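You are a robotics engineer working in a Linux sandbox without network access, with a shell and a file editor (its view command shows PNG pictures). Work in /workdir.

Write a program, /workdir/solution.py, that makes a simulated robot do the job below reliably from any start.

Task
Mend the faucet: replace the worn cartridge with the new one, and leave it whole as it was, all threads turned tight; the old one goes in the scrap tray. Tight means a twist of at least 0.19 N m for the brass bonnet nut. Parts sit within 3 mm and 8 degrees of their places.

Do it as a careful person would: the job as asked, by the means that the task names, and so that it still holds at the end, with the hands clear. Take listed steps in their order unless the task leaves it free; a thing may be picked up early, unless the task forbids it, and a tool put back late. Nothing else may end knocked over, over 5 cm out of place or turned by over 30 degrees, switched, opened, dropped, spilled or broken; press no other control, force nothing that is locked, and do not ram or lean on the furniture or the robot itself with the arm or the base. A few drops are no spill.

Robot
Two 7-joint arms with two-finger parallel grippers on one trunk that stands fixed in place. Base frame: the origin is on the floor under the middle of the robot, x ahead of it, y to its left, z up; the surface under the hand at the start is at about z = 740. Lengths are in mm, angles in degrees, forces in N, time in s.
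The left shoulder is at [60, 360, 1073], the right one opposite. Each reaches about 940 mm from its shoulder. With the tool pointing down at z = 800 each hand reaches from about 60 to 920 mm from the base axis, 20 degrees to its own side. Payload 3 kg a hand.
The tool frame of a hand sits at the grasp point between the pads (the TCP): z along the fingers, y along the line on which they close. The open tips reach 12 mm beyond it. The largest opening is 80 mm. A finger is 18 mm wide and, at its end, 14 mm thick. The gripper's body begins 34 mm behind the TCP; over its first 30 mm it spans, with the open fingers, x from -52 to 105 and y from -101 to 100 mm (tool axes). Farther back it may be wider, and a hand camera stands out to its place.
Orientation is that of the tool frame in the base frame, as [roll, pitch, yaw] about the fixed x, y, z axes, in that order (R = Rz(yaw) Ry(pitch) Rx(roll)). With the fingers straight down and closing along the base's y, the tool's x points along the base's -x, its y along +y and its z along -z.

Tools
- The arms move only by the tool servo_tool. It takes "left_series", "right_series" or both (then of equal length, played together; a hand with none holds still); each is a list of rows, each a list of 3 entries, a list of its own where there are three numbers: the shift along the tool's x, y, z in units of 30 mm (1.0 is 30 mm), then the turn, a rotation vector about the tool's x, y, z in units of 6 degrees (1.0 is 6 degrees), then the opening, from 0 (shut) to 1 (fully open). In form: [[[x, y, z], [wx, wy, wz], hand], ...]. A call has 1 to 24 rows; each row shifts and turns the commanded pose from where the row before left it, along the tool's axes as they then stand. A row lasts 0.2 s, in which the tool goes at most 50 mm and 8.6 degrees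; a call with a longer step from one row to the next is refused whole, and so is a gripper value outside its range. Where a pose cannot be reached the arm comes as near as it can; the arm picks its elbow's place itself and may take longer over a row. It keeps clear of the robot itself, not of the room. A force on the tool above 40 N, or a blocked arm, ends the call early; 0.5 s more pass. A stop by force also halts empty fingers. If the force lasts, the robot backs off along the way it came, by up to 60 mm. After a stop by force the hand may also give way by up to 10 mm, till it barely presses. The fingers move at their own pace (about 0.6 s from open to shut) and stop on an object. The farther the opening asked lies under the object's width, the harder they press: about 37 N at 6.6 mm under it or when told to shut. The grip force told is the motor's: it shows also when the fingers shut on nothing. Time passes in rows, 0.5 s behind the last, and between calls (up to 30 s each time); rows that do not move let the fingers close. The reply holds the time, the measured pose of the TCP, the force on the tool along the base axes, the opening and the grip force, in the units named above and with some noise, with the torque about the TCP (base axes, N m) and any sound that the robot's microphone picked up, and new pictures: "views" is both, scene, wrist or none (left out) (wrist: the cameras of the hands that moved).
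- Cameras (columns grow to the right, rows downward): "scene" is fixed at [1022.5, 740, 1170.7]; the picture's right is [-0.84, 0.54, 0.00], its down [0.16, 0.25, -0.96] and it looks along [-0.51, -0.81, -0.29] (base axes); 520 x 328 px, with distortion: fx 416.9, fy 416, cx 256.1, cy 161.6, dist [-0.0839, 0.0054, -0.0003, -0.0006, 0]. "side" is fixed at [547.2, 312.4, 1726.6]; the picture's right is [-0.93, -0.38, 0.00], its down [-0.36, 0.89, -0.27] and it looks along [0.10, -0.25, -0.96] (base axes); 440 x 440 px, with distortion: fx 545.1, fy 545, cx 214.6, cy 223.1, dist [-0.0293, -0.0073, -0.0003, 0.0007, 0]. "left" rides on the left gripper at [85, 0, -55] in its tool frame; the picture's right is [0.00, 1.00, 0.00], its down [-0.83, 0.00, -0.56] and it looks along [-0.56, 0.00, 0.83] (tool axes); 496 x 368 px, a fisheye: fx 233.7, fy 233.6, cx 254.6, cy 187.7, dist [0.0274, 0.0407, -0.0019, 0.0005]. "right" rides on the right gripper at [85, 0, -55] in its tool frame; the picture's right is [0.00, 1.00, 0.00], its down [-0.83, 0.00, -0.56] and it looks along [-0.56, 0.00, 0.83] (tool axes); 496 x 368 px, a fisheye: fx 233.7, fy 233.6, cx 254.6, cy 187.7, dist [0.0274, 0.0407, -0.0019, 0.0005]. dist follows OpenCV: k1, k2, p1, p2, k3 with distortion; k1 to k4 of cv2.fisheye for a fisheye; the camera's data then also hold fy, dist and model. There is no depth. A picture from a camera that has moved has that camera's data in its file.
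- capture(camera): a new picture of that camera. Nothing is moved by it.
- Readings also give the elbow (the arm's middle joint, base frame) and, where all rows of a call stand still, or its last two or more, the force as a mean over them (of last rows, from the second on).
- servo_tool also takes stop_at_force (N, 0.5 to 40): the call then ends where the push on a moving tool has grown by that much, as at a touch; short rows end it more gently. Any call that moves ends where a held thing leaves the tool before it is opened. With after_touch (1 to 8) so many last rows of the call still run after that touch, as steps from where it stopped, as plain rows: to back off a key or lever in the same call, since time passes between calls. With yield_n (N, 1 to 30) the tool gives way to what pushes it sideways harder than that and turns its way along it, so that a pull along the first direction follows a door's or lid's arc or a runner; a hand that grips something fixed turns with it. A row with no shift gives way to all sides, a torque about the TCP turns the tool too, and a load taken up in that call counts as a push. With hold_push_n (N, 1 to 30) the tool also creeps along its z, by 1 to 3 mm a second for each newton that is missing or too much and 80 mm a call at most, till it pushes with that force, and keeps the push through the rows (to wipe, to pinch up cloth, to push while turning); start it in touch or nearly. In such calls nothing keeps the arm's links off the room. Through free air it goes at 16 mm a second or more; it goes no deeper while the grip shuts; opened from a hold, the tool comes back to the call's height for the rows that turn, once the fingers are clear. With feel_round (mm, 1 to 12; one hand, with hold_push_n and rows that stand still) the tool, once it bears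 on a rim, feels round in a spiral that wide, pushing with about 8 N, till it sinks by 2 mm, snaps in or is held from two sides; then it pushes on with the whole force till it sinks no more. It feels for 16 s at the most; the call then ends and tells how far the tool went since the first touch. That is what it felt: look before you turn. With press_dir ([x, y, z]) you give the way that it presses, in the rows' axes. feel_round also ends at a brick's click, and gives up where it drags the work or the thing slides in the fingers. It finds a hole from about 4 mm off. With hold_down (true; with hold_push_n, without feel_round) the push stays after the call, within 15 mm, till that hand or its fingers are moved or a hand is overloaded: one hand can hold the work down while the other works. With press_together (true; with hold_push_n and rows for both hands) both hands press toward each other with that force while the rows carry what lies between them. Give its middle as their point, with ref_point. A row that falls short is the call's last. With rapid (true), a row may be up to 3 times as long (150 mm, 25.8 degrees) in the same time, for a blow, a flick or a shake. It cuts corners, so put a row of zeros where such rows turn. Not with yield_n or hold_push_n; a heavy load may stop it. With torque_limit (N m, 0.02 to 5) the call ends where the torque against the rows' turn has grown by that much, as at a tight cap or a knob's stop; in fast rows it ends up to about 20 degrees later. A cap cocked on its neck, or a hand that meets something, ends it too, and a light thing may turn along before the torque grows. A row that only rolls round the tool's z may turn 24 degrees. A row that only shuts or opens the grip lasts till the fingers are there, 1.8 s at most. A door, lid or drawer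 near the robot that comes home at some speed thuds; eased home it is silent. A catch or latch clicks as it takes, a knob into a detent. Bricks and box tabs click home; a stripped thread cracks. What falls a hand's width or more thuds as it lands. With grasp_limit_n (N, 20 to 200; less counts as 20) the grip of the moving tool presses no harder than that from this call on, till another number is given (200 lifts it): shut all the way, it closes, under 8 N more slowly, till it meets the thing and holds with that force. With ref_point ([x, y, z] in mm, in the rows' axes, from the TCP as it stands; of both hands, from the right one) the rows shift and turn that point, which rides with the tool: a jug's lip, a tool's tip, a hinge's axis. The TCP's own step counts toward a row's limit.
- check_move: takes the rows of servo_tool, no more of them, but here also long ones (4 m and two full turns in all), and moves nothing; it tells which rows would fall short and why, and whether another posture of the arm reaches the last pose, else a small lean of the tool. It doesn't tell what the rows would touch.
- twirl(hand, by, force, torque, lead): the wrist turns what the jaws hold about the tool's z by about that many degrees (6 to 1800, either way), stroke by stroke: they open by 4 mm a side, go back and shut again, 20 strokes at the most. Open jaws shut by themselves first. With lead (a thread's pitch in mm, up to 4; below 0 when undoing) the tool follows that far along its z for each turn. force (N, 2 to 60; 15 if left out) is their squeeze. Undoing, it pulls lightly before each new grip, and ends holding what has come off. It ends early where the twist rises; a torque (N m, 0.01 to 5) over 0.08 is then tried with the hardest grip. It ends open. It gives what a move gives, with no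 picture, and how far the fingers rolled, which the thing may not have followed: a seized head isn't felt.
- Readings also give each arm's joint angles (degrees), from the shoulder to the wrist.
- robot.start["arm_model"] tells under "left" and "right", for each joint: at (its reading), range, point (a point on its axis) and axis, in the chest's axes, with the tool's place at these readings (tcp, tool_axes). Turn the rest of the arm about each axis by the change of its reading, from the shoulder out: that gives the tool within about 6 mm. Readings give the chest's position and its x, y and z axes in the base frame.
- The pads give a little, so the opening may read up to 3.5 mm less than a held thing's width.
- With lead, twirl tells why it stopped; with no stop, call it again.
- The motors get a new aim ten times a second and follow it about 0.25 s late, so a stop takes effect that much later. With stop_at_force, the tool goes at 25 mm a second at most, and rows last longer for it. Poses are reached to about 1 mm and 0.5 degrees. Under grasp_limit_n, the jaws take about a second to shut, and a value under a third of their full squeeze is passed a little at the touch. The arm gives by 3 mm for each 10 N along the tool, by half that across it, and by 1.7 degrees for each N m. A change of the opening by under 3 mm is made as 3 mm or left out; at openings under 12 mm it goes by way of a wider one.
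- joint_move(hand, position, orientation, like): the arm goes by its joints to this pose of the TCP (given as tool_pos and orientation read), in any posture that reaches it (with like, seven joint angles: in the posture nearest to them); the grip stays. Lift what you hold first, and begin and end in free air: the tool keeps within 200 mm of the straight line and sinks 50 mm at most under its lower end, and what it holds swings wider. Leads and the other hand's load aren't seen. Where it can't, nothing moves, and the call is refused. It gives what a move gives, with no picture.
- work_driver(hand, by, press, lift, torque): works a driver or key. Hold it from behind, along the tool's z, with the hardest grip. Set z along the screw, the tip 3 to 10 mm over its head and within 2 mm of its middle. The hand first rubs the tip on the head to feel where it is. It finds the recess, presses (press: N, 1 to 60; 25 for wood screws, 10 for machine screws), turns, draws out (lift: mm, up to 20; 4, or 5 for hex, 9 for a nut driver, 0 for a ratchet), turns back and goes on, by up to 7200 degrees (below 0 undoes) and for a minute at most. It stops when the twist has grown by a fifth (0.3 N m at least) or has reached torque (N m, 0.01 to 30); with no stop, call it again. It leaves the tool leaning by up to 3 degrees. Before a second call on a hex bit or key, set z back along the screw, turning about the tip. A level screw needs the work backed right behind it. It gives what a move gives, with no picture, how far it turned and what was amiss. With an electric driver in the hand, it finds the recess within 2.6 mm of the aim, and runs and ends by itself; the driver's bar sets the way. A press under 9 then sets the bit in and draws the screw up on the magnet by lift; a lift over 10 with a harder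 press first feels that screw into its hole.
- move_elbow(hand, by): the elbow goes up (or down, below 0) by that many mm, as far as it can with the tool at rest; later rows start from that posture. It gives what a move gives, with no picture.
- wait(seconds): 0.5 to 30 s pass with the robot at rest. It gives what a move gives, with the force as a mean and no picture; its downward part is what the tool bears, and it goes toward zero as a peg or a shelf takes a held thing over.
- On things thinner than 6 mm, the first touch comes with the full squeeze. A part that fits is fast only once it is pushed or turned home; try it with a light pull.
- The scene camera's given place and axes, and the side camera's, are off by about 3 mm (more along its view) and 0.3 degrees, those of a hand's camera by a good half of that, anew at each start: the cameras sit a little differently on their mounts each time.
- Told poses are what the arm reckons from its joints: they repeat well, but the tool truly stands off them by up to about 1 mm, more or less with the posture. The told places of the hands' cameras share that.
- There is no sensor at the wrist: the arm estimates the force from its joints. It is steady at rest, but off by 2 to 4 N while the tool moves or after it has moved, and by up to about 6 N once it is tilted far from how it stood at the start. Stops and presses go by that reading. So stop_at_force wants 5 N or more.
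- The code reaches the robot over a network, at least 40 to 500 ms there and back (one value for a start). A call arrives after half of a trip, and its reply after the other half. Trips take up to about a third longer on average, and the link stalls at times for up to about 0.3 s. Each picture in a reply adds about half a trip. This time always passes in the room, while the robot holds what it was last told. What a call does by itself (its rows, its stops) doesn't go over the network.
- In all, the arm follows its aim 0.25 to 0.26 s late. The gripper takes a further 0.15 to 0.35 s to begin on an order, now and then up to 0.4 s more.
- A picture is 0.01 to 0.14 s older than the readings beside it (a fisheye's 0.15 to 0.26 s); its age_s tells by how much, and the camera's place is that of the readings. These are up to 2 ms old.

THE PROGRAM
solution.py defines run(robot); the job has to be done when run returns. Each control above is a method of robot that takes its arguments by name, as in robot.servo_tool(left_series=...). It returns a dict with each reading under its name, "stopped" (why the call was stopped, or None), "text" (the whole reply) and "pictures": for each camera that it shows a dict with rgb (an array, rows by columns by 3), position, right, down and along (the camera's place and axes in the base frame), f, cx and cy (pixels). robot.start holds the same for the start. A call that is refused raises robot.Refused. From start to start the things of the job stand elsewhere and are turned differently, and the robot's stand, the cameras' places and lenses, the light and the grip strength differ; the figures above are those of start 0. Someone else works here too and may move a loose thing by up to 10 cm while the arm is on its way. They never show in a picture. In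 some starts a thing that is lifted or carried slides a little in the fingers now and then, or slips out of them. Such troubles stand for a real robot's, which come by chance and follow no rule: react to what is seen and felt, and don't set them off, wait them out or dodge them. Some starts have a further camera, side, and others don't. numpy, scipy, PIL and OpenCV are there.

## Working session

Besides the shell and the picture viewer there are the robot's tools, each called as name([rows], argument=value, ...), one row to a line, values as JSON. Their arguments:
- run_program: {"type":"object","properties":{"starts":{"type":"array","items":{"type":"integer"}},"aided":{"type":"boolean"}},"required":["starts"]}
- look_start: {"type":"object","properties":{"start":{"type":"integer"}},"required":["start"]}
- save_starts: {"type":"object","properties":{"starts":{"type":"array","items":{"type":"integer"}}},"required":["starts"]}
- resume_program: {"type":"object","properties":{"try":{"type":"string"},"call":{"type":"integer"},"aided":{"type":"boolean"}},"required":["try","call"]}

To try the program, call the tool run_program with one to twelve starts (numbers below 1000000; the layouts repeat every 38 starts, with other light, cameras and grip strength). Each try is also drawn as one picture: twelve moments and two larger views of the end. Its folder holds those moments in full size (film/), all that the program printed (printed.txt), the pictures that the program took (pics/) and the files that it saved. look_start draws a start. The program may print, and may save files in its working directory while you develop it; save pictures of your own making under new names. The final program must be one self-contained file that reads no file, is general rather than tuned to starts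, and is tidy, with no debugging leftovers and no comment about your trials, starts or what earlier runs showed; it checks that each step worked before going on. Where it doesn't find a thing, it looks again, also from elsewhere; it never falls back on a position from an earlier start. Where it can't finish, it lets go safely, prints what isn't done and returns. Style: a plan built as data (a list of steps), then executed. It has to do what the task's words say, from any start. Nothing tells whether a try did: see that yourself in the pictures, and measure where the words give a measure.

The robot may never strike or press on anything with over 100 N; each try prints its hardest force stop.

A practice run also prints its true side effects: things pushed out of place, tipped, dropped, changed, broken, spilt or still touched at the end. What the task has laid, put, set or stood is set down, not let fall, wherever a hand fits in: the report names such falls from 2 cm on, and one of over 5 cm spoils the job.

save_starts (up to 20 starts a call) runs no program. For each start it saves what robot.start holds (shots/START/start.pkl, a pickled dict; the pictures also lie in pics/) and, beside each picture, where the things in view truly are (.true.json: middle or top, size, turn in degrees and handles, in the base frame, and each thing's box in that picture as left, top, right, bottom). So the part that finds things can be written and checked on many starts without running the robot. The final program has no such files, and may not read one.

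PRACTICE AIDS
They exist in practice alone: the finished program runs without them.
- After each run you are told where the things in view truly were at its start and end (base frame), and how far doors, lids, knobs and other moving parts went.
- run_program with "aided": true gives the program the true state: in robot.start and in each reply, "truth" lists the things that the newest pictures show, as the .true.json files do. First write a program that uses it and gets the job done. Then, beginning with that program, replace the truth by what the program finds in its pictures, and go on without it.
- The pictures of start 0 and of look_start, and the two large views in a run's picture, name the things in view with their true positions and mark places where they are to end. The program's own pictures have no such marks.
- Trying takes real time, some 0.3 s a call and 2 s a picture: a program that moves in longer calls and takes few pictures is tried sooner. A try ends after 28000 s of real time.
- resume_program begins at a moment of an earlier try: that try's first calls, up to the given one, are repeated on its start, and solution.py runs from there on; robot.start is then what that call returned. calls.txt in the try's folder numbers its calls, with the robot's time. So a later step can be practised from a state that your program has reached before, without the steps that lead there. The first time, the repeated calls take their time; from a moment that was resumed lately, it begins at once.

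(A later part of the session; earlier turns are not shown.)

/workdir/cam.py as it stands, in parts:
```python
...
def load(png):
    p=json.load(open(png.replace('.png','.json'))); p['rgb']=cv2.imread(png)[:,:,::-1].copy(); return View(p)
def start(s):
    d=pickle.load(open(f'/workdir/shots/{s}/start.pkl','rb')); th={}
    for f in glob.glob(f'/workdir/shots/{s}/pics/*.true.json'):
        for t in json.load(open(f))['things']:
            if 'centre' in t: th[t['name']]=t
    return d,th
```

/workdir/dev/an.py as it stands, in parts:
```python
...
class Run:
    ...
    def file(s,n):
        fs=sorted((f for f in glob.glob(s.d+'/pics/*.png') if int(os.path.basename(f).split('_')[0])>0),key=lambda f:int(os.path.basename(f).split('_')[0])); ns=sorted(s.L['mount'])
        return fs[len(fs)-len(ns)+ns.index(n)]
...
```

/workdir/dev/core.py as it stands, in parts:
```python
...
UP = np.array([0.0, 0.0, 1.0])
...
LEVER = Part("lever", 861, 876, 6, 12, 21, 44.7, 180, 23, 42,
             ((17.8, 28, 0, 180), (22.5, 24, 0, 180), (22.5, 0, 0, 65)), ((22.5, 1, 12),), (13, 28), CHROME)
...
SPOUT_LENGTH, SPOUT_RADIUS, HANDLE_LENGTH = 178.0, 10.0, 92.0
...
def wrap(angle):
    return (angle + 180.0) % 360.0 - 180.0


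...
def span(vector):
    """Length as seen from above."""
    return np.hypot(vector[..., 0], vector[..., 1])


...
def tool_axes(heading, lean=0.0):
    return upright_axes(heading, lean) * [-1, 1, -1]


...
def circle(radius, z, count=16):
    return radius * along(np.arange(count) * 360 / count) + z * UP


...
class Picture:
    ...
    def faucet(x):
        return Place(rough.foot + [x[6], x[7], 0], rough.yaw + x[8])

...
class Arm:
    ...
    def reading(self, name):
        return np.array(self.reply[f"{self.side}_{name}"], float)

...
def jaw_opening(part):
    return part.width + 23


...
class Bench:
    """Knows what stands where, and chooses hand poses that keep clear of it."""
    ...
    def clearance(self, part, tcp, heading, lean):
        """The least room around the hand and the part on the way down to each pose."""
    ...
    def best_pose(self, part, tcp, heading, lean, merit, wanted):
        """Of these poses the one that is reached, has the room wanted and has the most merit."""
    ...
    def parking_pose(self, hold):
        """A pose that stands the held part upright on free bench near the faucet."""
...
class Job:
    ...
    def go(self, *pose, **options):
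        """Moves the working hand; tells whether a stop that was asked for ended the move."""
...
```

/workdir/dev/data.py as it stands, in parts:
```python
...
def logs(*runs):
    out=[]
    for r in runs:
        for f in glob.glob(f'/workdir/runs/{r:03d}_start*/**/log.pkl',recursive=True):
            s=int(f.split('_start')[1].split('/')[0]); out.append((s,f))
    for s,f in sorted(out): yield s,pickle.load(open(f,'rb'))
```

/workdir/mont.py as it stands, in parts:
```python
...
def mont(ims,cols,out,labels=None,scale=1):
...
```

```bash
cd /workdir; cut -c1-210 runs/023_start0/trace.txt | grep -v "find_tray" | sed -n '/STEP unscrew/,/STEP put the ring/p' | grep -v "follow\|best_pose"; python - <<'E'
from dev.an import *
r=Run('023_start0'); ims=[];lab=[]
for n in sorted(r.L['mount']):
    if n in (122,123,124,125,126,127,128,129,130,131,132,133,185,183,196): ims.append(cv2.imread(r.file(n))); lab.append(n)
mont(ims,3,'view/a.png',lab)
E
```

```text
[57] STEP unscrew the nut
[58]    mv4 t109.7 [546.2, -156.2, 934.8] [179.9, -0.1, -165.3] F[0.2, 0.9, -1.1] Tz0.09 g70.8   
[59]    mv9 t112.3 [618.7, -59.5, 935.0] [-180.0, 0.1, 128.1] F[1.3, 0.4, -0.5] Tz0.0 g70.8   
[60]    mv3 t113.7 [618.4, -61.0, 850.3] [179.9, 0.0, 128.3] F[0.5, 0.0, -0.1] Tz-0.01 g70.8   
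[61]    mv1 t114.7 [617.8, -60.6, 844.1] [179.9, 0.1, 128.2] F[0.3, 0.3, 0.8] Tz0.06 g70.8   
[61] > grip (, nut)
[62]    mv1 t116.6 [618.1, -59.6, 843.6] [179.9, 0.1, 128.3] F[-0.6, 0.5, 1.3] Tz0.01 g48.5   
[63]    mv1 t117.6 [618.1, -59.6, 843.6] [179.9, 0.1, 128.3] F[0.2, 0.7, -1.3] Tz0.03 g48.5   
[64]    mv16 t121.5 [618.7, -60.0, 844.8] [180.0, 0.1, 18.4] F[1.6, -0.2, 0.2] Tz-0.02 g47.6 {'torque_limit': 1.0}  
[65]    mv4 t123.2 [618.7, -60.0, 844.8] [180.0, 0.2, 18.4] F[4.9, 2.1, -10.8] Tz0.03 g47.6   
[66]    mv1 t124.1 [618.7, -60.0, 844.8] [180.0, 0.2, 18.4] F[0.9, 0.1, 0.1] Tz0.04 g47.6   
[66] > release (, [618.24 -60.15 812.8 ])
[67]    mv1 t125.3 [618.8, -60.0, 844.9] [180.0, 0.1, 18.4] F[1.6, 0.3, 0.2] Tz0.01 g63.5   
[68]    mv12 t128.5 [618.3, -59.7, 846.9] [-179.8, 0.1, 128.0] F[0.5, 1.4, -1.7] Tz0.04 g63.5   
[69]    mv1 t129.5 [618.6, -60.0, 844.4] [-179.8, 0.1, 128.5] F[1.5, 1.6, -0.3] Tz0.06 g63.5   
[69] > grip (, nut)
[70]    mv1 t131.4 [618.3, -60.1, 844.5] [-179.9, 0.0, 128.5] F[1.5, 1.3, 0.0] Tz0.05 g49.0   
[71]    mv1 t132.4 [618.3, -60.1, 844.5] [-179.9, 0.0, 128.5] F[2.6, 1.9, -5.0] Tz0.04 g49.0   
[72]    mv16 t136.4 [618.9, -60.0, 845.7] [-179.9, 0.1, 18.5] F[0.6, 0.8, -4.5] Tz0.19 g49.0 {'torque_limit': 1.0}  
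[73]    mv4 t138.0 [618.9, -60.0, 845.7] [-179.9, 0.1, 18.4] F[3.3, 2.3, -12.9] Tz0.18 g49.0   
[74]    mv1 t138.9 [618.9, -60.0, 845.7] [-179.9, 0.1, 18.4] F[0.2, 0.6, -5.2] Tz0.2 g49.0   
[74] > release (, [618.24 -60.15 813.7 ])
[75]    mv1 t140.3 [618.6, -60.8, 846.4] [-179.9, 0.1, 18.4] F[1.6, 0.2, -0.9] Tz0.12 g63.9   
[76]    mv12 t143.5 [618.6, -60.3, 848.7] [179.8, -0.2, 127.9] F[0.0, 0.3, -0.5] Tz-0.07 g63.9   
[77]    mv1 t144.4 [618.2, -59.9, 846.3] [179.8, -0.2, 128.4] F[-0.1, 1.2, -0.4] Tz0.03 g63.9   
[77] > grip (, nut)
[78]    mv1 t146.3 [618.2, -59.8, 846.5] [-179.8, -0.1, 128.8] F[1.2, 1.6, -0.4] Tz0.0 g49.2   
[79]    mv1 t147.3 [618.2, -59.8, 846.5] [-179.8, -0.1, 128.8] F[1.1, 1.5, -2.5] Tz0.0 g49.2   
[80]    mv16 t151.3 [618.9, -60.1, 847.8] [-179.9, 0.0, 18.9] F[4.2, 1.5, -2.5] Tz0.06 g49.2 {'torque_limit': 1.0}  
[81]    mv4 t152.9 [618.9, -60.1, 847.8] [-179.9, 0.0, 18.9] F[6.9, 2.1, -9.9] Tz0.0 g49.2   
[82]    mv1 t153.9 [618.9, -60.1, 847.8] [-179.9, 0.1, 18.9] F[3.3, 0.1, 0.4] Tz0.04 g49.2   
[82] > release (, [618.24 -60.15 815.8 ])
[83]    mv1 t155.2 [617.5, -60.5, 847.3] [179.8, 0.0, 18.7] F[0.7, 1.5, 0.0] Tz-0.04 g63.2   
[84]    mv12 t158.4 [618.1, -60.7, 850.4] [179.9, 0.1, 128.3] F[0.9, 0.1, -0.4] Tz0.04 g63.2   
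[85]    mv1 t159.4 [618.2, -60.4, 848.0] [179.9, 0.1, 128.8] F[0.0, -0.4, 0.4] Tz-0.03 g63.2   
[85] > grip (, nut)
[86]    mv1 t161.3 [618.4, -60.1, 848.2] [179.9, 0.2, 128.8] F[0.4, -0.9, 0.3] Tz0.0 g47.6   
[87]    mv1 t162.2 [618.4, -60.1, 848.2] [179.9, 0.2, 128.4] F[1.3, -0.5, -1.8] Tz0.01 g47.6   
[88]    mv16 t166.2 [618.6, -59.9, 849.4] [180.0, 0.0, 18.6] F[4.5, -1.1, -1.5] Tz-0.04 g47.6 {'torque_limit': 1.0}  
[89]    mv4 t167.8 [618.6, -59.9, 849.4] [180.0, 0.0, 18.8] F[7.8, 0.5, -9.5] Tz-0.04 g47.6   
[90]    mv1 t168.8 [618.6, -59.9, 849.4] [180.0, 0.0, 18.8] F[4.6, -1.5, -0.5] Tz-0.02 g47.6   
[90] > release (, [618.24 -60.15 817.4 ])
[91]    mv1 t171.1 [618.6, -59.8, 849.4] [180.0, 0.0, 19.2] F[1.2, 0.9, -0.7] Tz0.0 g63.7   
[92]    mv12 t174.2 [618.2, -60.6, 851.2] [179.9, -0.1, 128.2] F[0.7, 1.9, -0.4] Tz-0.07 g63.7   
[93]    mv1 t175.3 [618.0, -59.7, 850.0] [-180.0, -0.1, 128.8] F[0.2, 1.0, 1.0] Tz-0.06 g63.7   
[93] > grip (, nut)
[94]    mv1 t177.2 [618.0, -59.7, 850.0] [-179.6, 0.1, 128.7] F[0.8, 1.4, 0.6] Tz-0.02 g49.2   
[95]    mv1 t178.2 [618.0, -59.7, 850.0] [-179.6, 0.1, 128.3] F[0.7, 1.2, -2.2] Tz0.04 g49.2   
[96]    mv16 t182.1 [618.5, -59.4, 850.6] [179.7, 0.0, 18.4] F[0.7, 0.0, 0.9] Tz0.04 g49.2 {'torque_limit': 1.0}  
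[97]    mv4 t183.7 [618.5, -59.3, 854.5] [179.6, 0.0, 18.2] F[1.0, 1.5, -2.3] Tz-0.01 g49.2   
[98]    mv1 t184.7 [618.4, -59.5, 850.6] [179.7, 0.0, 18.2] F[1.2, 1.6, -0.5] Tz-0.01 g49.2   
[98] > release (, [618.24 -60.15 818.6 ])
[99]    mv1 t185.9 [618.4, -59.5, 850.6] [179.7, 0.0, 18.2] F[1.3, 1.6, -0.2] Tz-0.01 g63.2   
[100]    mv12 t189.1 [618.2, -60.2, 852.8] [-179.8, 0.1, 127.9] F[1.1, 0.6, 0.7] Tz-0.09 g63.2   
[101]    mv1 t190.1 [618.3, -60.3, 851.0] [-179.7, 0.1, 128.4] F[1.8, 0.8, 0.8] Tz-0.03 g63.2   
[101] > grip (, nut)
[102]    mv1 t192.0 [618.3, -60.3, 851.1] [-179.8, 0.1, 128.4] F[1.8, 1.0, 0.9] Tz-0.04 g49.0   
[103]    mv1 t193.0 [618.2, -60.4, 851.5] [-179.7, 0.1, 128.4] F[1.8, 1.2, -1.2] Tz-0.04 g49.0   
[104]    mv16 t197.0 [618.1, -59.7, 852.0] [180.0, 0.2, 18.8] F[0.8, 1.2, -1.3] Tz0.0 g49.0 {'torque_limit': 1.0}  
[105]    mv4 t198.6 [618.4, -59.6, 856.3] [180.0, 0.2, 18.6] F[0.5, 1.7, -2.0] Tz0.11 g49.0   
[105] STEP take off the nut
[105] > take (, nut)
[106]    mv3 t199.9 [618.1, -60.0, 934.6] [180.0, 0.3, 18.6] F[1.8, 1.1, -2.2] Tz-0.02 g49.2   
[106] > set_down (, )
[107]    mv6 t202.0 [498.0, 59.9, 934.5] [-179.9, 0.0, 48.2] F[0.4, 1.0, -2.7] Tz-0.04 g49.2   
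[108] find_standing (pic108, new cartridge, arr(13, 13, 3)) -> (0.00, None)
[108] find_standing (pic108, new cartridge, arr(29794, 3)) -> (0.22, [460.13 -18.55 740.  ])
[108] find_standing (pic108, lever, arr(13, 13, 3)) -> (0.43, [ 485.08 -119.69  740.  ])
[108] find_standing (pic108, dome, arr(13, 13, 3)) -> (0.57, [ 544.7  -156.22  740.  ])
[108] find_held (pic108, Hold(nut,[ -0.  -0. -32.],p0.0,y1346.5), [498.   59.9 934.5], arr(3, 3)) -> (0.74, [  0.33   0.08 -34.41], -0.13) 0.6s
[108] Hold(nut,[  0.33   0.08 -34.41],p-0.1,y1346.5)
[109]    mv2 t204.4 [498.0, 60.1, 866.9] [179.7, -0.4, 48.5] F[1.0, 0.2, -0.8] Tz0.07 g49.2   
[110]    mv23 t209.9 [498.7, 59.6, 777.5] [179.9, 0.1, 48.1] F[1.0, -0.4, 0.0] Tz0.1 g49.2 {'stop_at_force': 7}  
[111]    mv7 t211.7 [499.2, 60.3, 774.8] [-180.0, 0.1, 48.0] F[0.1, 0.8, 1.5] Tz0.06 g49.2 {'stop_at_force': 7} STOP stopped in row 5 (right hand): force 
[111] > release (, [498.95  59.89 740.  ])
[112]    mv1 t213.1 [498.8, 59.2, 774.6] [-180.0, 0.1, 48.1] F[-0.2, 0.6, 1.2] Tz0.07 g63.2   
[113]    mv3 t214.4 [498.6, 59.6, 824.8] [-180.0, 0.0, 48.0] F[1.4, 1.3, -0.6] Tz-0.16 g63.2   
[114] find_standing (pic114, nut, arr(35, 35, 3)) -> (0.70, [498.43  58.93 740.  ])
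[114] STEP take off the ring
[114] > take (, ring)
[115]    mv4 t216.7 [498.1, 60.5, 935.2] [-180.0, 0.0, 48.6] F[0.4, 1.1, -0.9] Tz-0.01 g63.2   
[116]    mv21 t221.7 [617.7, -60.6, 934.5] [179.8, 0.1, -105.3] F[1.9, 1.7, -0.9] Tz0.03 g55.2   
[117]    mv3 t223.2 [618.9, -60.1, 860.8] [179.9, 0.1, -105.1] F[0.9, 0.8, 0.5] Tz0.04 g55.2   
[118]    mv1 t224.2 [618.3, -60.8, 854.4] [179.9, 0.1, -105.1] F[1.2, 2.6, 0.8] Tz0.1 g55.2   
[118] > grip (, ring)
[119]    mv1 t226.1 [618.1, -60.4, 854.3] [-179.7, -0.1, -105.1] F[1.2, 2.7, 0.5] Tz0.07 g32.7   
[120]    mv10 t228.9 [618.6, -59.6, 868.1] [-179.7, -0.1, -105.1] F[0.0, 1.7, -0.7] Tz-0.1 g32.7   
[121]    mv2 t230.1 [617.9, -60.0, 934.4] [-179.8, -0.1, -105.1] F[1.2, 1.3, -1.6] Tz0.01 g32.7   
[121] > set_down (, )
[122]    mv17 t234.4 [557.8, -203.6, 935.4] [179.9, 0.2, 134.9] F[1.5, 2.1, 0.4] Tz0.01 g32.7   
[123] find_standing (pic123, lever, arr(13, 13, 3)) -> (0.60, [ 486.92 -119.97  740.  ])
[123] find_standing (pic123, dome, arr(13, 13, 3)) -> (0.65, [ 546.1  -156.92  740.  ])
[123] find_held (pic123, Hold(ring,[ -0.   -0.  -14.5],p0.0,y-30.0), [ 557.8 -203.6  935.4], arr(3, 3)) -> (0.64, [  1.57  -0.6  -15.38], -2.45) 0.6s
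[123] Hold(ring,[  1.57  -0.6  -15.38],p-2.5,y-30.0)
[124]    mv3 t237.0 [557.5, -204.4, 849.5] [180.0, 0.0, 134.4] F[0.6, 1.1, 0.4] Tz0.12 g32.7   
[125]    mv23 t242.4 [558.0, -204.8, 759.8] [-179.9, 0.0, 134.4] F[1.0, 1.5, 0.8] Tz0.07 g32.7 {'stop_at_force': 7}  
[126]    mv7 t244.3 [558.5, -203.6, 754.1] [-179.9, 0.0, 134.4] F[1.6, 2.1, 0.3] Tz-0.03 g32.7 {'stop_at_force': 7} STOP stopped in row 6 (right hand): force 
[126] > release (, [ 559.61 -205.63  740.  ])
[127]    mv1 t245.7 [558.2, -203.9, 754.1] [-179.9, 0.0, 134.4] F[0.8, 1.7, 0.4] Tz0.01 g48.5   
[128]    mv3 t247.1 [557.9, -204.1, 804.1] [-179.9, 0.0, 134.4] F[-0.9, 1.5, -0.7] Tz-0.03 g48.5   
[129] find_standing (pic129, ring, arr(35, 35, 3)) -> (0.20, [ 560.3  -210.16  740.  ])
[129] PRINT While trying to take off the ring: the ring is not where it should be.
[129] > search (, ring)
[130]    mv4 t249.2 [558.6, -204.2, 935.1] [-179.9, 0.0, 134.9] F[1.0, 1.2, -0.3] Tz0.01 g48.5   
[131]    mv7 t251.4 [618.1, -59.7, 934.3] [-180.0, -0.2, 133.2] F[0.9, 0.4, 0.8] Tz-0.02 g48.5   
[132] find_standing (pic132, ring, arr(108364, 3)) -> (0.23, [573.28  61.04 744.  ])
[133]    mv18 t256.3 [617.8, -59.5, 935.4] [-179.7, -0.2, -106.8] F[1.1, 2.5, -0.3] Tz-0.03 g48.5   
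[134] find_standing (pic134, ring, arr(108364, 3)) -> (0.37, [487.19  90.35 740.  ])
[135]    mv19 t261.6 [618.3, -59.8, 935.3] [179.9, 0.1, 13.2] F[0.7, 1.0, -0.5] Tz-0.03 g48.5   
[136] find_standing (pic136, ring, arr(108364, 3)) -> (0.70, [ 557.11 -204.13  740.  ])
[137]    mv1 t263.1 [618.3, -59.8, 935.3] [179.9, 0.1, 13.1] F[0.5, 0.8, -0.7] Tz-0.03 g48.5   
[137] STEP take off the ring
[137] STEP put the worn cartridge in the tray
[137] > take (, worn cartridge)
[138]    mv20 t267.9 [618.6, -61.2, 934.2] [179.7, 0.3, -135.0] F[1.0, 1.6, -0.7] Tz0.02 g31.5   
[139]    mv2 t269.1 [618.1, -59.6, 872.7] [-179.7, 0.0, -135.2] F[0.4, 1.2, 0.1] Tz0.08 g31.5   
[140]    mv1 t270.2 [618.3, -60.0, 865.0] [179.8, -0.1, -135.2] F[-0.2, 0.2, 1.4] Tz0.05 g31.5   
[140] > grip (, worn cartridge)
[141]    mv1 t271.6 [618.3, -60.2, 864.9] [179.8, -0.1, -135.3] F[0.2, 0.3, 1.9] Tz0.01 g9.0   
[142]    mv10 t274.4 [618.4, -60.7, 879.8] [179.8, -0.1, -135.2] F[0.5, 1.3, -1.3] Tz0.04 g9.0   
[143]    mv2 t275.5 [618.4, -60.5, 935.1] [179.8, -0.1, -135.2] F[0.2, 0.2, -1.4] Tz0.03 g9.0   
[143] > set_down (, )
[144]    mv6 t277.6 [601.2, 104.0, 934.2] [-179.7, 0.0, -99.8] F[0.1, 0.0, -1.3] Tz-0.03 g9.0   
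[145] find_standing (pic145, nut, arr(13, 13, 3)) -> (0.66, [498.83  60.09 740.  ])
[145] find_held (pic145, Hold(worn cartridge,[ -0.  -0. -64.],p0.0,y0.0), [601.2 104.  934.2], arr(3, 3)) -> (0.57, [  1.09  -0.11 -63.42], 0.64) 0.6s
[145] Hold(worn cartridge,[  1.09  -0.11 -63.42],p0.6,y0.0)
[146]    mv2 t279.9 [601.7, 103.6, 898.8] [-179.7, 0.1, -99.9] F[1.1, 1.1, -0.5] Tz-0.01 g9.0   
[147]    mv22 t285.1 [602.2, 104.1, 813.1] [179.6, -0.3, -99.9] F[0.4, 0.1, 0.2] Tz0.11 g9.0 {'stop_at_force': 7}  
[148]    mv7 t287.4 [602.5, 104.2, 807.0] [179.8, 0.0, -99.9] F[0.8, 0.3, 0.9] Tz0.11 g9.0 {'stop_at_force': 7} STOP stopped in row 7 (right hand): force 
[148] > release (, [602.45 104.6  744.  ])
[149]    mv1 t288.8 [602.5, 104.2, 807.0] [179.8, 0.0, -99.9] F[0.7, 0.3, 0.9] Tz0.12 g25.1   
[150]    mv3 t290.1 [601.5, 104.0, 856.8] [179.8, 0.0, -99.9] F[1.2, 0.7, -1.0] Tz-0.01 g25.1   
[151] find_standing (pic151, worn cartridge, arr(35, 35, 3)) -> (0.57, [601.91 104.34 744.  ])
[151] STEP push in the new cartridge
[151] > lower_onto_faucet (, new cartridge)
[151] > take (, new cartridge)
[152]    mv3 t292.0 [602.4, 104.0, 934.9] [179.8, 0.0, -99.9] F[1.4, 1.3, -1.7] Tz-0.09 g32.0   
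[152] > read_yaw (, new cartridge)
[153]    mv16 t296.0 [456.9, -24.6, 935.1] [-179.9, 0.1, 155.1] F[2.1, 0.8, 0.6] Tz0.01 g32.0   
[154] find_standing (pic154, new cartridge, arr(13, 13, 3)) -> (0.76, [455.84 -25.95 740.  ])
[154] find_standing (pic154, lever, arr(13, 13, 3)) -> (0.45, [ 485.54 -120.02  740.  ])
[154] find_standing (pic154, dome, arr(13, 13, 3)) -> (0.53, [ 545.08 -156.49  740.  ])
[154] find_standing (pic154, nut, arr(13, 13, 3)) -> (0.66, [499.65  59.18 740.  ])
[154] find_standing (pic154, ring, arr(13, 13, 3)) -> (0.00, None)
[154] find_standing (pic154, ring, arr(29308, 3)) -> (0.04, [ 555.   -238.47  740.  ])
[154] find_standing (pic154, worn cartridge, arr(13, 13, 3)) -> (0.60, [602.29 103.71 744.  ])
[154] find_standing (pic154, new cartridge, arr(23, 23, 3)) -> (0.76, [455.87 -25.93 740.  ])
[155]    mv17 t300.9 [455.2, -25.4, 935.5] [179.9, 0.0, -95.1] F[1.1, 0.5, -0.2] Tz0.0 g32.0   
[156] find_standing (pic156, new cartridge, arr(13, 13, 3)) -> (0.70, [455.58 -25.83 740.  ])
[156] find_standing (pic156, lever, arr(13, 13, 3)) -> (0.65, [ 485.91 -120.32  740.  ])
[156] find_standing (pic156, dome, arr(13, 13, 3)) -> (0.40, [ 545.27 -156.68  740.  ])
[156] find_standing (pic156, nut, arr(13, 13, 3)) -> (0.69, [499.5   58.98 740.  ])
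[156] find_standing (pic156, worn cartridge, arr(13, 13, 3)) -> (0.54, [602.59 103.31 744.  ])
[156] find_standing (pic156, new cartridge, arr(23, 23, 3)) -> (0.70, [455.61 -25.81 740.  ])
[157]    mv17 t305.8 [455.6, -25.4, 935.1] [179.9, 0.0, 15.4] F[1.5, 0.2, -0.2] Tz-0.01 g32.0   
[158] find_standing (pic158, new cartridge, arr(13, 13, 3)) -> (0.78, [455.1  -25.69 740.  ])
[158] find_standing (pic158, lever, arr(13, 13, 3)) -> (0.51, [ 485.65 -120.16  740.  ])
[158] find_standing (pic158, dome, arr(13, 13, 3)) -> (0.62, [ 545.13 -156.39  740.  ])
[158] find_standing (pic158, nut, arr(13, 13, 3)) -> (0.65, [498.4   59.46 740.  ])
[158] find_standing (pic158, ring, arr(13, 13, 3)) -> (0.00, None)
[158] find_standing (pic158, ring, arr(29308, 3)) -> (0.04, [ 562.46 -232.47  740.  ])
[158] find_standing (pic158, new cartridge, arr(23, 23, 3)) -> (0.78, [455.12 -25.69 740.  ])
[158] peak_yaw (arr(360,)) -> 270.80
[159]    mv24 t312.1 [455.5, -26.5, 934.9] [180.0, 0.2, -164.5] F[0.9, 1.5, -0.7] Tz0.03 g32.0   
[160]    mv3 t313.5 [455.5, -26.5, 934.9] [180.0, 0.2, -179.2] F[1.6, 1.8, -0.3] Tz0.02 g32.0   
[161] find_standing (pic161, new cartridge, arr(13, 13, 3)) -> (0.76, [455.79 -25.96 740.  ])
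[161] find_standing (pic161, lever, arr(13, 13, 3)) -> (0.46, [ 485.6  -120.41  740.  ])
[161] find_standing (pic161, dome, arr(13, 13, 3)) -> (0.57, [ 545.25 -156.93  740.  ])
[161] find_standing (pic161, nut, arr(13, 13, 3)) -> (0.69, [499.37  59.11 740.  ])
[161] find_standing (pic161, ring, arr(13, 13, 3)) -> (0.27, [ 556.93 -204.85  740.  ])
[161] find_standing (pic161, ring, arr(29308, 3)) -> (0.15, [ 555.74 -210.71  740.  ])
[161] find_standing (pic161, worn cartridge, arr(13, 13, 3)) -> (0.59, [602.01 103.23 744.  ])
[162]    mv3 t315.6 [455.5, -26.1, 846.2] [180.0, 0.1, -179.1] F[1.0, 0.2, -1.1] Tz0.08 g32.0   
[163]    mv2 t316.8 [455.5, -25.8, 840.2] [180.0, 0.1, -179.1] F[0.9, 1.1, 0.5] Tz0.03 g32.0 {'stop_at_force': 7}  
[164] find_standing (pic164, new cartridge, arr(23, 23, 3)) -> (0.80, [456.3  -25.76 740.  ])
[165]    mv1 t318.2 [456.9, -25.5, 840.4] [180.0, 0.2, -179.1] F[0.3, -0.2, 1.2] Tz0.05 g32.0   
[166]    mv9 t320.8 [455.5, -26.0, 803.9] [179.9, -0.2, -179.5] F[1.5, 1.8, 1.6] Tz0.12 g32.0 {'stop_at_force': 7}  
[166] > grip (, new cartridge)
[167]    mv1 t322.3 [455.4, -25.9, 803.8] [179.9, -0.2, -179.5] F[1.3, 1.8, 1.3] Tz0.11 g9.0   
[168]    mv4 t323.9 [456.0, -25.7, 934.8] [179.9, -0.2, -179.5] F[1.9, 1.9, -0.8] Tz0.04 g9.0   
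[169]    mv19 t328.4 [618.3, -61.1, 934.7] [179.9, -0.1, -45.6] F[0.6, 0.0, -0.2] Tz0.03 g9.0   
[170] find_held (pic170, Hold(new cartridge,[ -0.  -0. -64.],p0.0,y270.0), [618.3 -61.1 934.7], arr(3, 3)) -> (0.69, [  1.71   0.03 -64.49], 0.84) 0.6s
[170] Hold(new cartridge,[  1.71   0.03 -64.49],p0.8,y270.0)
[171]    mv1 t330.5 [618.2, -60.1, 935.2] [-179.9, 1.0, -45.2] F[1.2, 0.8, -1.7] Tz0.0 g9.0   
[172]    mv12 t333.6 [619.6, -61.3, 888.1] [-179.9, 1.0, -45.2] F[0.7, 1.1, 0.5] Tz0.11 g9.0 {'stop_at_force': 7}  
[173]    mv1 t334.6 [619.4, -61.2, 887.2] [-179.9, 1.0, -45.2] F[0.8, 1.3, 0.3] Tz0.12 g9.0   
[174]    mv11 t337.3 [620.0, -61.0, 871.1] [179.6, 0.9, -45.2] F[1.6, 1.8, -0.3] Tz0.16 g9.0 {'stop_at_force': 7} STOP stopped in row 10 (right hand): force 
[175]    mv20 t341.3 [620.0, -60.8, 865.9] [180.0, 0.5, -45.2] F[0.1, 0.7, 2.8] Tz0.16 g9.0 {'stop_at_force': 26} STOP stopped in row 16 (right hand): force 
[175] > check_seated (, new cartridge)
[175] > release (, [618.24 -60.15 802.  ])
[176]    mv1 t342.7 [619.4, -61.2, 865.6] [180.0, 0.5, -45.2] F[0.3, 1.0, 0.9] Tz0.1 g25.1   
[177]    mv3 t344.1 [619.0, -61.1, 915.0] [180.0, 0.5, -45.2] F[1.4, 1.8, -0.7] Tz0.02 g25.1   
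[178] find_standing (pic178, new cartridge, arr(7, 7, 3)) -> (0.68, [618.66 -59.86 802.  ])
[178] STEP put the ring back
```

View /workdir/view/a.png

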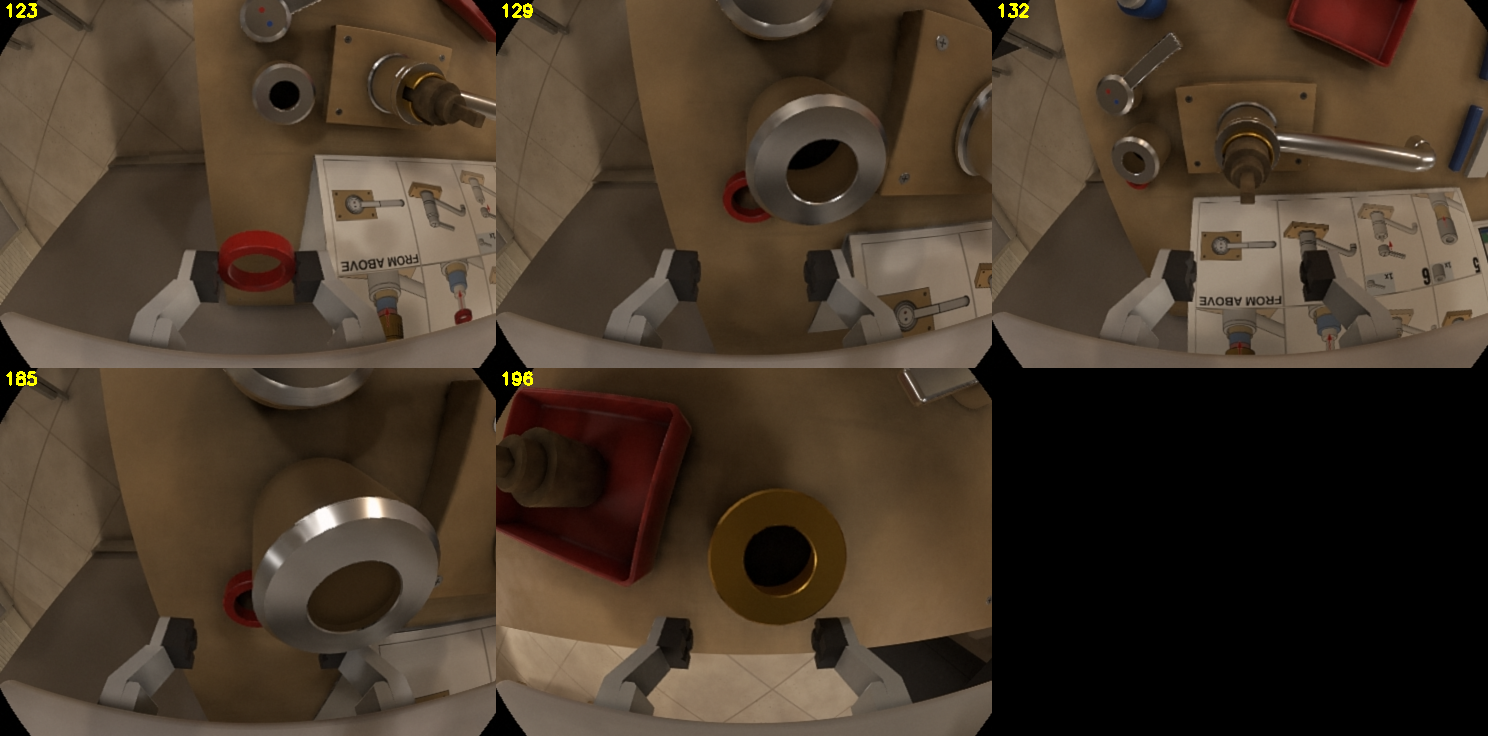

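```bash
cd /workdir; cat > t20.py <<'E'
from dev.data import *
from core import *
for s,L in logs(20):
    pass
    print(s,L.keys()); break
from dev.an import *
for s in range(0,38,3):
    st=pickle.load(open(f'shots/{s}/start.pkl','rb'))
    out=[]
    for c,d in st['pictures'].items():
        if c not in('left','right'): continue
        p=Picture(d); m=cv2.erode((p.tint[...,0]>0.7).astype(np.uint8),np.ones((3,3)))>0
        if m.sum()>50: out.append((c,np.percentile(p.tint[m],[2,50,98],axis=0).T.round(2).tolist()))
    print(s,out)
r=Run('023_start0'); p=r.pic(196)
for uv in [(230,200),(280,150),(330,220),(280,240),(275,190)]: print(uv,p.tint[uv[1],uv[0]],p.rgb[uv[1],uv[0]])
p=r.pic(123)
for uv in [(255,238),(255,250),(255,285)]: print(uv,p.tint[uv[1],uv[0]],p.rgb[uv[1],uv[0]])
E
python t20.py
```

```text
Traceback (most recent call last):
  File "/workdir/t20.py", line 5, in <module>
    print(s,L.keys()); break
            ^^^^^^
AttributeError: 'list' object has no attribute 'keys'
```

```bash
cd /workdir; sed -i '1,5d' t20.py; python t20.py; cat t15.py
```

```text
0 [('right', [[0.73, 1.02, 1.65], [0.14, 0.29, 0.58]]), ('left', [[0.74, 1.22, 1.46], [0.18, 0.26, 0.42]])]
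3 [('right', [[0.74, 1.03, 1.49], [0.15, 0.27, 0.5]]), ('left', [[0.79, 1.25, 1.43], [0.23, 0.31, 0.41]])]
6 [('right', [[0.77, 1.0, 1.47], [0.08, 0.17, 0.38]]), ('left', [[0.76, 1.17, 1.42], [0.14, 0.22, 0.4]])]
9 [('right', [[0.73, 0.82, 1.5], [0.15, 0.27, 0.41]]), ('left', [[0.76, 1.29, 1.51], [0.17, 0.28, 0.41]])]
12 [('right', [[0.73, 0.92, 1.37], [0.14, 0.29, 0.51]]), ('left', [[0.75, 1.15, 1.43], [0.18, 0.26, 0.43]])]
15 [('right', [[0.71, 1.08, 1.49], [0.1, 0.2, 0.44]]), ('left', [[0.76, 1.25, 1.41], [0.17, 0.29, 0.43]])]
18 [('right', [[0.72, 0.86, 1.42], [0.15, 0.31, 0.44]]), ('left', [[0.76, 1.24, 1.56], [0.2, 0.29, 0.45]])]
21 [('right', [[0.75, 1.11, 1.39], [0.13, 0.28, 0.5]]), ('left', [[0.76, 1.25, 1.45], [0.22, 0.31, 0.45]])]
24 [('right', [[0.72, 0.98, 1.58], [0.11, 0.22, 0.49]]), ('left', [[0.74, 1.21, 1.4], [0.09, 0.19, 0.35]])]
27 [('right', [[0.74, 1.1, 1.52], [0.04, 0.2, 0.46]]), ('left', [[0.79, 1.25, 1.47], [0.19, 0.3, 0.49]])]
30 [('right', [[0.72, 1.06, 1.57], [0.17, 0.33, 0.52]]), ('left', [[0.73, 1.14, 1.31], [0.16, 0.24, 0.38]])]
33 [('right', [[0.74, 1.06, 1.56], [0.05, 0.16, 0.38]]), ('left', [[0.74, 1.19, 1.41], [0.09, 0.2, 0.38]])]
36 [('right', [[0.77, 1.07, 1.41], [0.12, 0.2, 0.5]]), ('left', [[0.75, 1.19, 1.36], [0.16, 0.26, 0.38]])]
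(230, 200) [0.41 1.34] [66 42  8]
(280, 150) [0.44 1.37] [60 37  7]
(330, 220) [0.38 1.25] [64 43  9]
(280, 240) [0.38 1.26] [57 38  8]
(275, 190) [0.36 0.37] [5 2 0]
(255, 238) [1.54 0.4 ] [121  23  14]
(255, 250) [1.37 0.29] [89 20 14]
(255, 285) [1.3  0.24] [67 15 11]
from dev.data import *
import core,time
from core import *
for s,log in logs(20):
    d,th,F,a=lay(s); t=time.time(); P=[Picture(l['data']) for l in log]; T=np.array(th['scrap tray']['centre'])
    c=rough_tray([Picture(p) for p in d['pictures'].values()])
    sc,f=find_faucet(P[:3],c); st,tr=find_tray(P[:3],c,150); t1=time.time()-t
    f2,m=measure_faucet(P[3:],f); t2=time.time()-t
    class A: pass
    b=Bench(A,f2,tr,P); t3=time.time()-t
    feet=b.ground(f2.foot,330,2.); R=[find_standing(p,NEW,feet) for p in P[3:]]; C=np.array(th['new cartridge']['centre'])
    print(s,'F',round(sc,2),f2.foot[:2]-F,round(wrap(f2.yaw-a),1),'T',round(st,2),(tr.foot-T)[:2].round(),wrap(2*(tr.yaw-th['scrap tray']['yaw']))/2,'L',((at_height(F,740)-b.leaflet[0])@b.leaflet[1]).round(),'C',[(round(float(q),2),int(span(ft-C))) for q,ft in R if ft is not None],np.round([t1,t2,t3,time.time()-t],1))
```

```bash
cd /workdir; cat > dev/ed.py <<'E'
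class Ed:
    def __init__(s,f='/workdir/dev/core.py'): s.f=f; s.s=open(f).read()
    def rep(s,a,b,cnt=1):
        assert s.s.count(a)==cnt,(a,s.s.count(a))
        s.s=s.s.replace(a,b)
    def between(s,a,b,new):
        assert s.s.count(a)==1,(a,s.s.count(a))
        i=s.s.index(a); j=s.s.index(b,i+1); s.s=s.s[:i]+new+s.s[j:]
    def save(s): compile(s.s,s.f,'exec'); open(s.f,'w').write(s.s)
E
python - <<'E'
from dev.ed import Ed
e=Ed()
e.rep("RED = (0.55, 9), (-9, 9)","RED = (0.55, 9), (-9, 0.7)")
e.between("    def clearance(self","    def best_pose(",'''    def clearance(self, part, tcp, heading, lean):
        """The least room around the hand and the part on the way down to each pose."""
        half_gap, axes = jaw_opening(part) / 2, tool_axes(heading, lean)
        handle = HANDLE_LENGTH - part.radius if part is LEVER else 0
        # Rounded boxes in the tool frame: from x, to x, half y, rounding, lower end.
        boxes = [(-4, 4, half_gap + 9, 5, 12), (-5, 5, half_gap + 21, 6, -6), (-32, 85, 81, 20, -34),
                 (-handle, handle, 0, part.radius, part.grip)]
        view = (0, 45, 0, part.radius, part.grip - 28)
        obstacles, least = self.obstacles(part), []

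        def room(x, y, z, back, front, half, rounding, end):
            aside = np.hypot(x - np.clip(x, back, front), y - np.clip(y, -half, half)) - rounding
            return np.maximum(aside, z - end).min(1)

        for some in np.array_split(np.arange(len(tcp)), len(tcp) // 1000 + 1):
            local = np.moveaxis((obstacles - tcp[some, None]) @ axes[some], 2, 0)
            least.append(np.min([room(*local, *box) for box in boxes] + [np.maximum(room(*local, *view) + 12, 4)], 0))
        least = np.concatenate(least)
        if self.leaflet:
            point, normal = self.leaflet
            x, y, z = (normal @ axes).T
            for back, front, half, rounding, end in boxes:
                nearest = np.minimum(back * x, front * x) - half * np.abs(y) - rounding * np.hypot(x, y) + end * z
                least = np.minimum(least, (tcp - point) @ normal + nearest)
        return least

''')
e.rep('''        merit = np.minimum(self.room - part.radius, 40) - away / 12
''','''        apart = np.min([span(self.spots - place.foot) for place in self.places.values()], 0, initial=90)
        merit = np.minimum(self.room - part.radius, 40) + apart / 2 - away / 12
''')
e.rep('''            height = arm.reading("tool_pos")[2]
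            self.go(arm.pos + 1.5 * UP, loaded=True)
            self.go(None, middle + 125, turn=16, loaded=True, torque_limit=1.0)
            self.go(arm.pos + 4.5 * UP, step=1.5, rest=1, loaded=True)
            if arm.reading("tool_pos")[2] > height + 4.5:
''','''            self.go(arm.pos + 1.5 * UP, loaded=True)
            self.go(None, middle + 125, turn=16, loaded=True, torque_limit=1.0)
            height = arm.reading("tool_pos")[2]
            self.go(arm.pos + 4.5 * UP, step=1.5, rest=1, loaded=True)
            if arm.reading("tool_pos")[2] > height + 2.5:
''')
e.save()
E
cat > solution.py <<'E'
import sys; sys.path.insert(0,'/workdir/dev')
import wrap
def run(robot): wrap.run(robot,resume=('023_start0',178))
E
sed -n 175,180p runs/023_start0/calls.txt
```

```text
175 341.3 s servo_tool
176 342.7 s servo_tool
177 344.1 s servo_tool
178 344.4 s capture
179 346.1 s servo_tool
180 351.7 s servo_tool
```

resume_program(try="023_start0", call=178, aided=true)

```text
start 0: the program ran to its end; ended at 456 s after 51 calls; force stops 0; side effects: none; picture: runs/024_start0/film.png
truly, at the start (base frame, mm): new cartridge middle [454.0, -26.0, 777.0], turned 97.0 degrees; faucet lever middle [644.0, -35.0, 879.0], turned -135.0 degrees; chrome dome middle [619.0, -60.0, 834.0], turned -135.0 degrees; scrap tray top [601.0, 104.0, 744.0], turned -153.0 degrees; scrap tray middle [601.0, 104.0, 752.0], turned -153.0 degrees; faucet leaflet middle [849.0, -96.0, 873.0], turned -134.0 degrees; blue liner tile middle [745.0, 250.0, 748.0], turned -45.0 degrees; green tile middle [764.0, 320.0, 745.0], turned -135.0 degrees
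truly, at the end (base frame, mm): new cartridge middle [621.0, -61.0, 839.0], turned -135.0 degrees; limit ring middle [558.0, -204.0, 744.0], turned 104.0 degrees; faucet lever middle [496.0, -87.0, 760.0], turned -105.0 degrees; brass bonnet nut middle [499.0, 60.0, 761.0], turned -52.0 degrees; chrome dome middle [546.0, -156.0, 764.0], turned 165.0 degrees; worn cartridge middle [604.0, 104.0, 781.0], turned -100.0 degrees; scrap tray top [601.0, 104.0, 744.0], turned -153.0 degrees; faucet leaflet middle [849.0, -96.0, 873.0], turned -134.0 degrees; scrap tray middle [601.0, 104.0, 752.0], turned -153.0 degrees
[185] While trying to put the ring back: the ring is not where it should be.
[199] While trying to put the ring back: the ring is not where it should be.
[213] While trying to put the ring back: the ring is not where it should be.
[227] While trying to put the ring back: the ring is not where it should be.
[229] Not done: put the ring back; put the nut back; tighten the nut; push the dome back on; push the lever back on; take the hand away.
```

```bash
cd /workdir; cut -c1-210 runs/024_start0/trace.txt | grep -v "find_tray" | head -40; python - <<'E'
from dev.an import *
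r=Run('024_start0'); ims=[];lab=[]
print(sorted(r.L['mount']), sorted(os.listdir(r.d+'/pics')))
for n in sorted(r.L['mount'])[:3]:
    ims.append(cv2.imread(r.file(n))); lab.append(n)
mont(ims,3,'view/a.png',lab)
E
```

```text
[178] STEP put the ring back
[178] > lower_onto_faucet (, ring)
[178] > take (, ring)
[179]    mv1 t346.1 [619.8, -61.2, 934.9] [179.9, 1.0, -45.2] F[1.6, 1.2, -0.9] Tz0.02 g55.9   
[179] best_pose (, ring, arr(168, 3), arr(168,), arr(168,), arr(168,), 15) -> ([ 557.11 -204.13  754.5 ], -45.00, 0.00)
[180]    mv24 t351.7 [557.7, -203.8, 935.5] [-179.9, -0.1, 134.9] F[2.2, 2.3, -0.1] Tz0.02 g55.9   
[181]    mv1 t352.7 [557.7, -203.6, 935.5] [-179.9, -0.1, 135.2] F[2.3, 2.3, -0.1] Tz0.01 g55.9   
[182] find_standing (pic182, lever, arr(13, 13, 3)) -> (0.56, [ 486.55 -119.88  740.  ])
[182] find_standing (pic182, dome, arr(13, 13, 3)) -> (0.64, [ 546.05 -156.27  740.  ])
[182] find_standing (pic182, ring, arr(13, 13, 3)) -> (0.69, [ 557.47 -204.36  740.  ])
[182] follow (, pic182) -> False
[183]    mv3 t354.7 [556.9, -205.0, 846.9] [-179.9, -0.1, 135.2] F[0.7, 0.4, 0.6] Tz0.06 g55.9   
[184]    mv18 t359.1 [556.8, -204.1, 775.8] [-179.8, -0.1, 135.1] F[0.3, 1.1, 0.8] Tz0.05 g55.9 {'stop_at_force': 7}  
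[185] find_standing (pic185, ring, arr(23, 23, 3)) -> (0.13, [ 554.71 -208.32  740.  ])
[185] PRINT While trying to put the ring back: the ring is not where it should be.
[185] > search (, ring)
[186]    mv5 t361.3 [556.4, -204.0, 935.2] [180.0, 0.1, 134.7] F[2.1, 0.9, 0.1] Tz0.06 g55.9   
[187]    mv7 t363.4 [618.2, -59.5, 935.0] [-179.9, -0.2, 133.1] F[1.0, -0.2, -0.7] Tz-0.01 g55.9   
[188] find_standing (pic188, ring, arr(108364, 3)) -> (0.27, [573.37  61.08 744.  ])
[189]    mv18 t368.4 [618.2, -59.8, 934.9] [-179.6, 0.1, -106.7] F[1.0, 1.3, 1.1] Tz0.12 g55.9   
[190] find_standing (pic190, ring, arr(108364, 3)) -> (0.28, [606.8   87.13 744.  ])
[191]    mv19 t373.5 [618.4, -60.3, 935.6] [179.7, 0.1, 13.2] F[1.7, 0.5, -0.1] Tz0.04 g55.9   
[192] find_standing (pic192, ring, arr(108364, 3)) -> (0.69, [ 557.41 -204.14  740.  ])
[193]    mv1 t375.1 [618.4, -60.2, 934.4] [179.7, 0.1, 13.2] F[1.2, 1.4, 0.9] Tz0.0 g55.9   
[193] STEP put the ring back
[193] > lower_onto_faucet (, ring)
[193] > take (, ring)
[193] best_pose (, ring, arr(168, 3), arr(168,), arr(168,), arr(168,), 15) -> ([ 557.41 -204.14  754.5 ], -45.00, 0.00)
[194]    mv24 t380.7 [572.8, -168.7, 934.4] [179.9, 0.0, -165.5] F[0.1, 2.0, 0.8] Tz0.12 g55.9   
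[195]    mv9 t383.3 [557.7, -204.3, 934.8] [180.0, -0.2, 134.9] F[1.7, 2.2, 0.2] Tz0.04 g55.9   
[196] find_standing (pic196, lever, arr(13, 13, 3)) -> (0.57, [ 486.82 -120.02  740.  ])
[196] find_standing (pic196, dome, arr(13, 13, 3)) -> (0.65, [ 546.36 -156.36  740.  ])
[196] find_standing (pic196, ring, arr(13, 13, 3)) -> (0.69, [ 557.74 -204.51  740.  ])
[196] follow (, pic196) -> False
[197]    mv3 t385.3 [557.8, -203.7, 847.4] [180.0, -0.2, 134.9] F[1.1, 0.2, 0.6] Tz0.12 g55.9   
[198]    mv18 t389.8 [557.5, -203.9, 774.9] [180.0, -0.2, 135.0] F[0.5, 0.4, 0.7] Tz0.03 g55.9 {'stop_at_force': 7}  
[199] find_standing (pic199, ring, arr(23, 23, 3)) -> (0.10, [ 556.62 -209.86  740.  ])
[199] PRINT While trying to put the ring back: the ring is not where it should be.
[199] > search (, ring)
[200]    mv5 t392.0 [557.1, -204.3, 934.8] [180.0, -0.2, 135.0] F[0.3, 0.5, 0.0] Tz0.0 g55.9   
[182, 185, 188, 190, 192, 196, 199, 202, 204, 206, 210, 213, 216, 218, 220, 224, 227] ['217_right.json', '217_right.png', '221_right.json', '221_right.png', '224_right.json', '224_right.png', '228_right.json', '228_right.png', '230_right.json', '230_right.png', '232_right.json', '232_right.png', '237_right.json', '237_right.png', '240_right.json', '240_right.png', '243_right.json', '243_right.png', '245_right.json', '245_right.png', '248_right.json', '248_right.png', '252_right.json', '252_right.png', '255_right.json', '255_right.png', '258_right.json', '258_right.png', '261_right.json', '261_right.png', '263_right.json', '263_right.png', '267_right.json', '267_right.png', '270_right.json', '270_right.png']
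```

View /workdir/view/a.png

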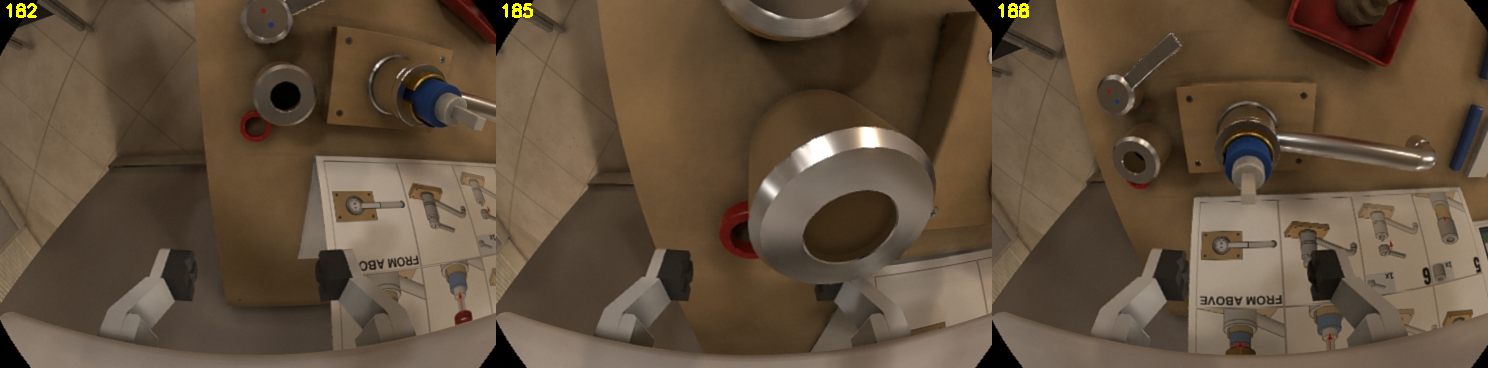

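```bash
cd /workdir; cat > dev/plan.py <<'E'
from dev.an import *
import copy
def state(r,words):
    n,w,S=[s for s in r.L['snaps'] if s[1].startswith(words)][0]; S=copy.deepcopy(S)
    arm=Arm.__new__(Arm); vars(arm).update(S['arm']); b=Bench.__new__(Bench); vars(b).update(S['bench'],arm=arm); b.places={PARTS[k]:v for k,v in b.places.items()}
    return b
def draw(b,poses=(),size=800,half=400):
    im=np.zeros((size,size,3),np.uint8); c=b.faucet.foot; k=size/2/half
    px=lambda p:(int(size/2-(p[1]-c[1])*k),int(size/2-(p[0]-c[0])*k))
    for s,r in zip(b.spots,b.room): cv2.circle(im,px(s),int(6*k),(0,int(min(r*3,200)),0) if r>0 else (40,40,40),-1)
    for p in b.obstacles(None): cv2.circle(im,px(p),2,(255,255,255),-1)
    for tcp,h,l in poses:
        A=tool_axes(h,l); box=np.array([[-52,-101,-34],[105,-101,-34],[105,101,-34],[-52,101,-34]])@A.T+tcp
        cv2.polylines(im,[np.array([px(p) for p in box])],True,(0,255,255)); cv2.circle(im,px(tcp),5,(0,0,255),-1)
    if b.leaflet:
        p,n=b.leaflet; w=np.cross(n,UP); cv2.line(im,px(p-w*300),px(p+w*300),(255,100,0))
    return im
E
cat > t21.py <<'E'
from dev.plan import *
r=Run('023_start0'); b=state(r,'take off the ring'); b.places.pop(RING)
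h=Hold(RING,-RING.grip*UP,0.,0.); pose=b.parking_pose(h); print(pose,b.clearance(RING,*[np.array([x]) for x in pose]))
old=(np.array([558,-204,754.5]),-45.,0.); print(b.clearance(RING,*[np.array([x]) for x in old]))
cv2.imwrite('view/a.png',draw(b,[pose,old]))
E
python t21.py
```

```text
(array([594.24, 203.85, 754.5 ]), np.float64(-41.758041809565015), np.float64(0.0)) [23.5]
[0.5]
```

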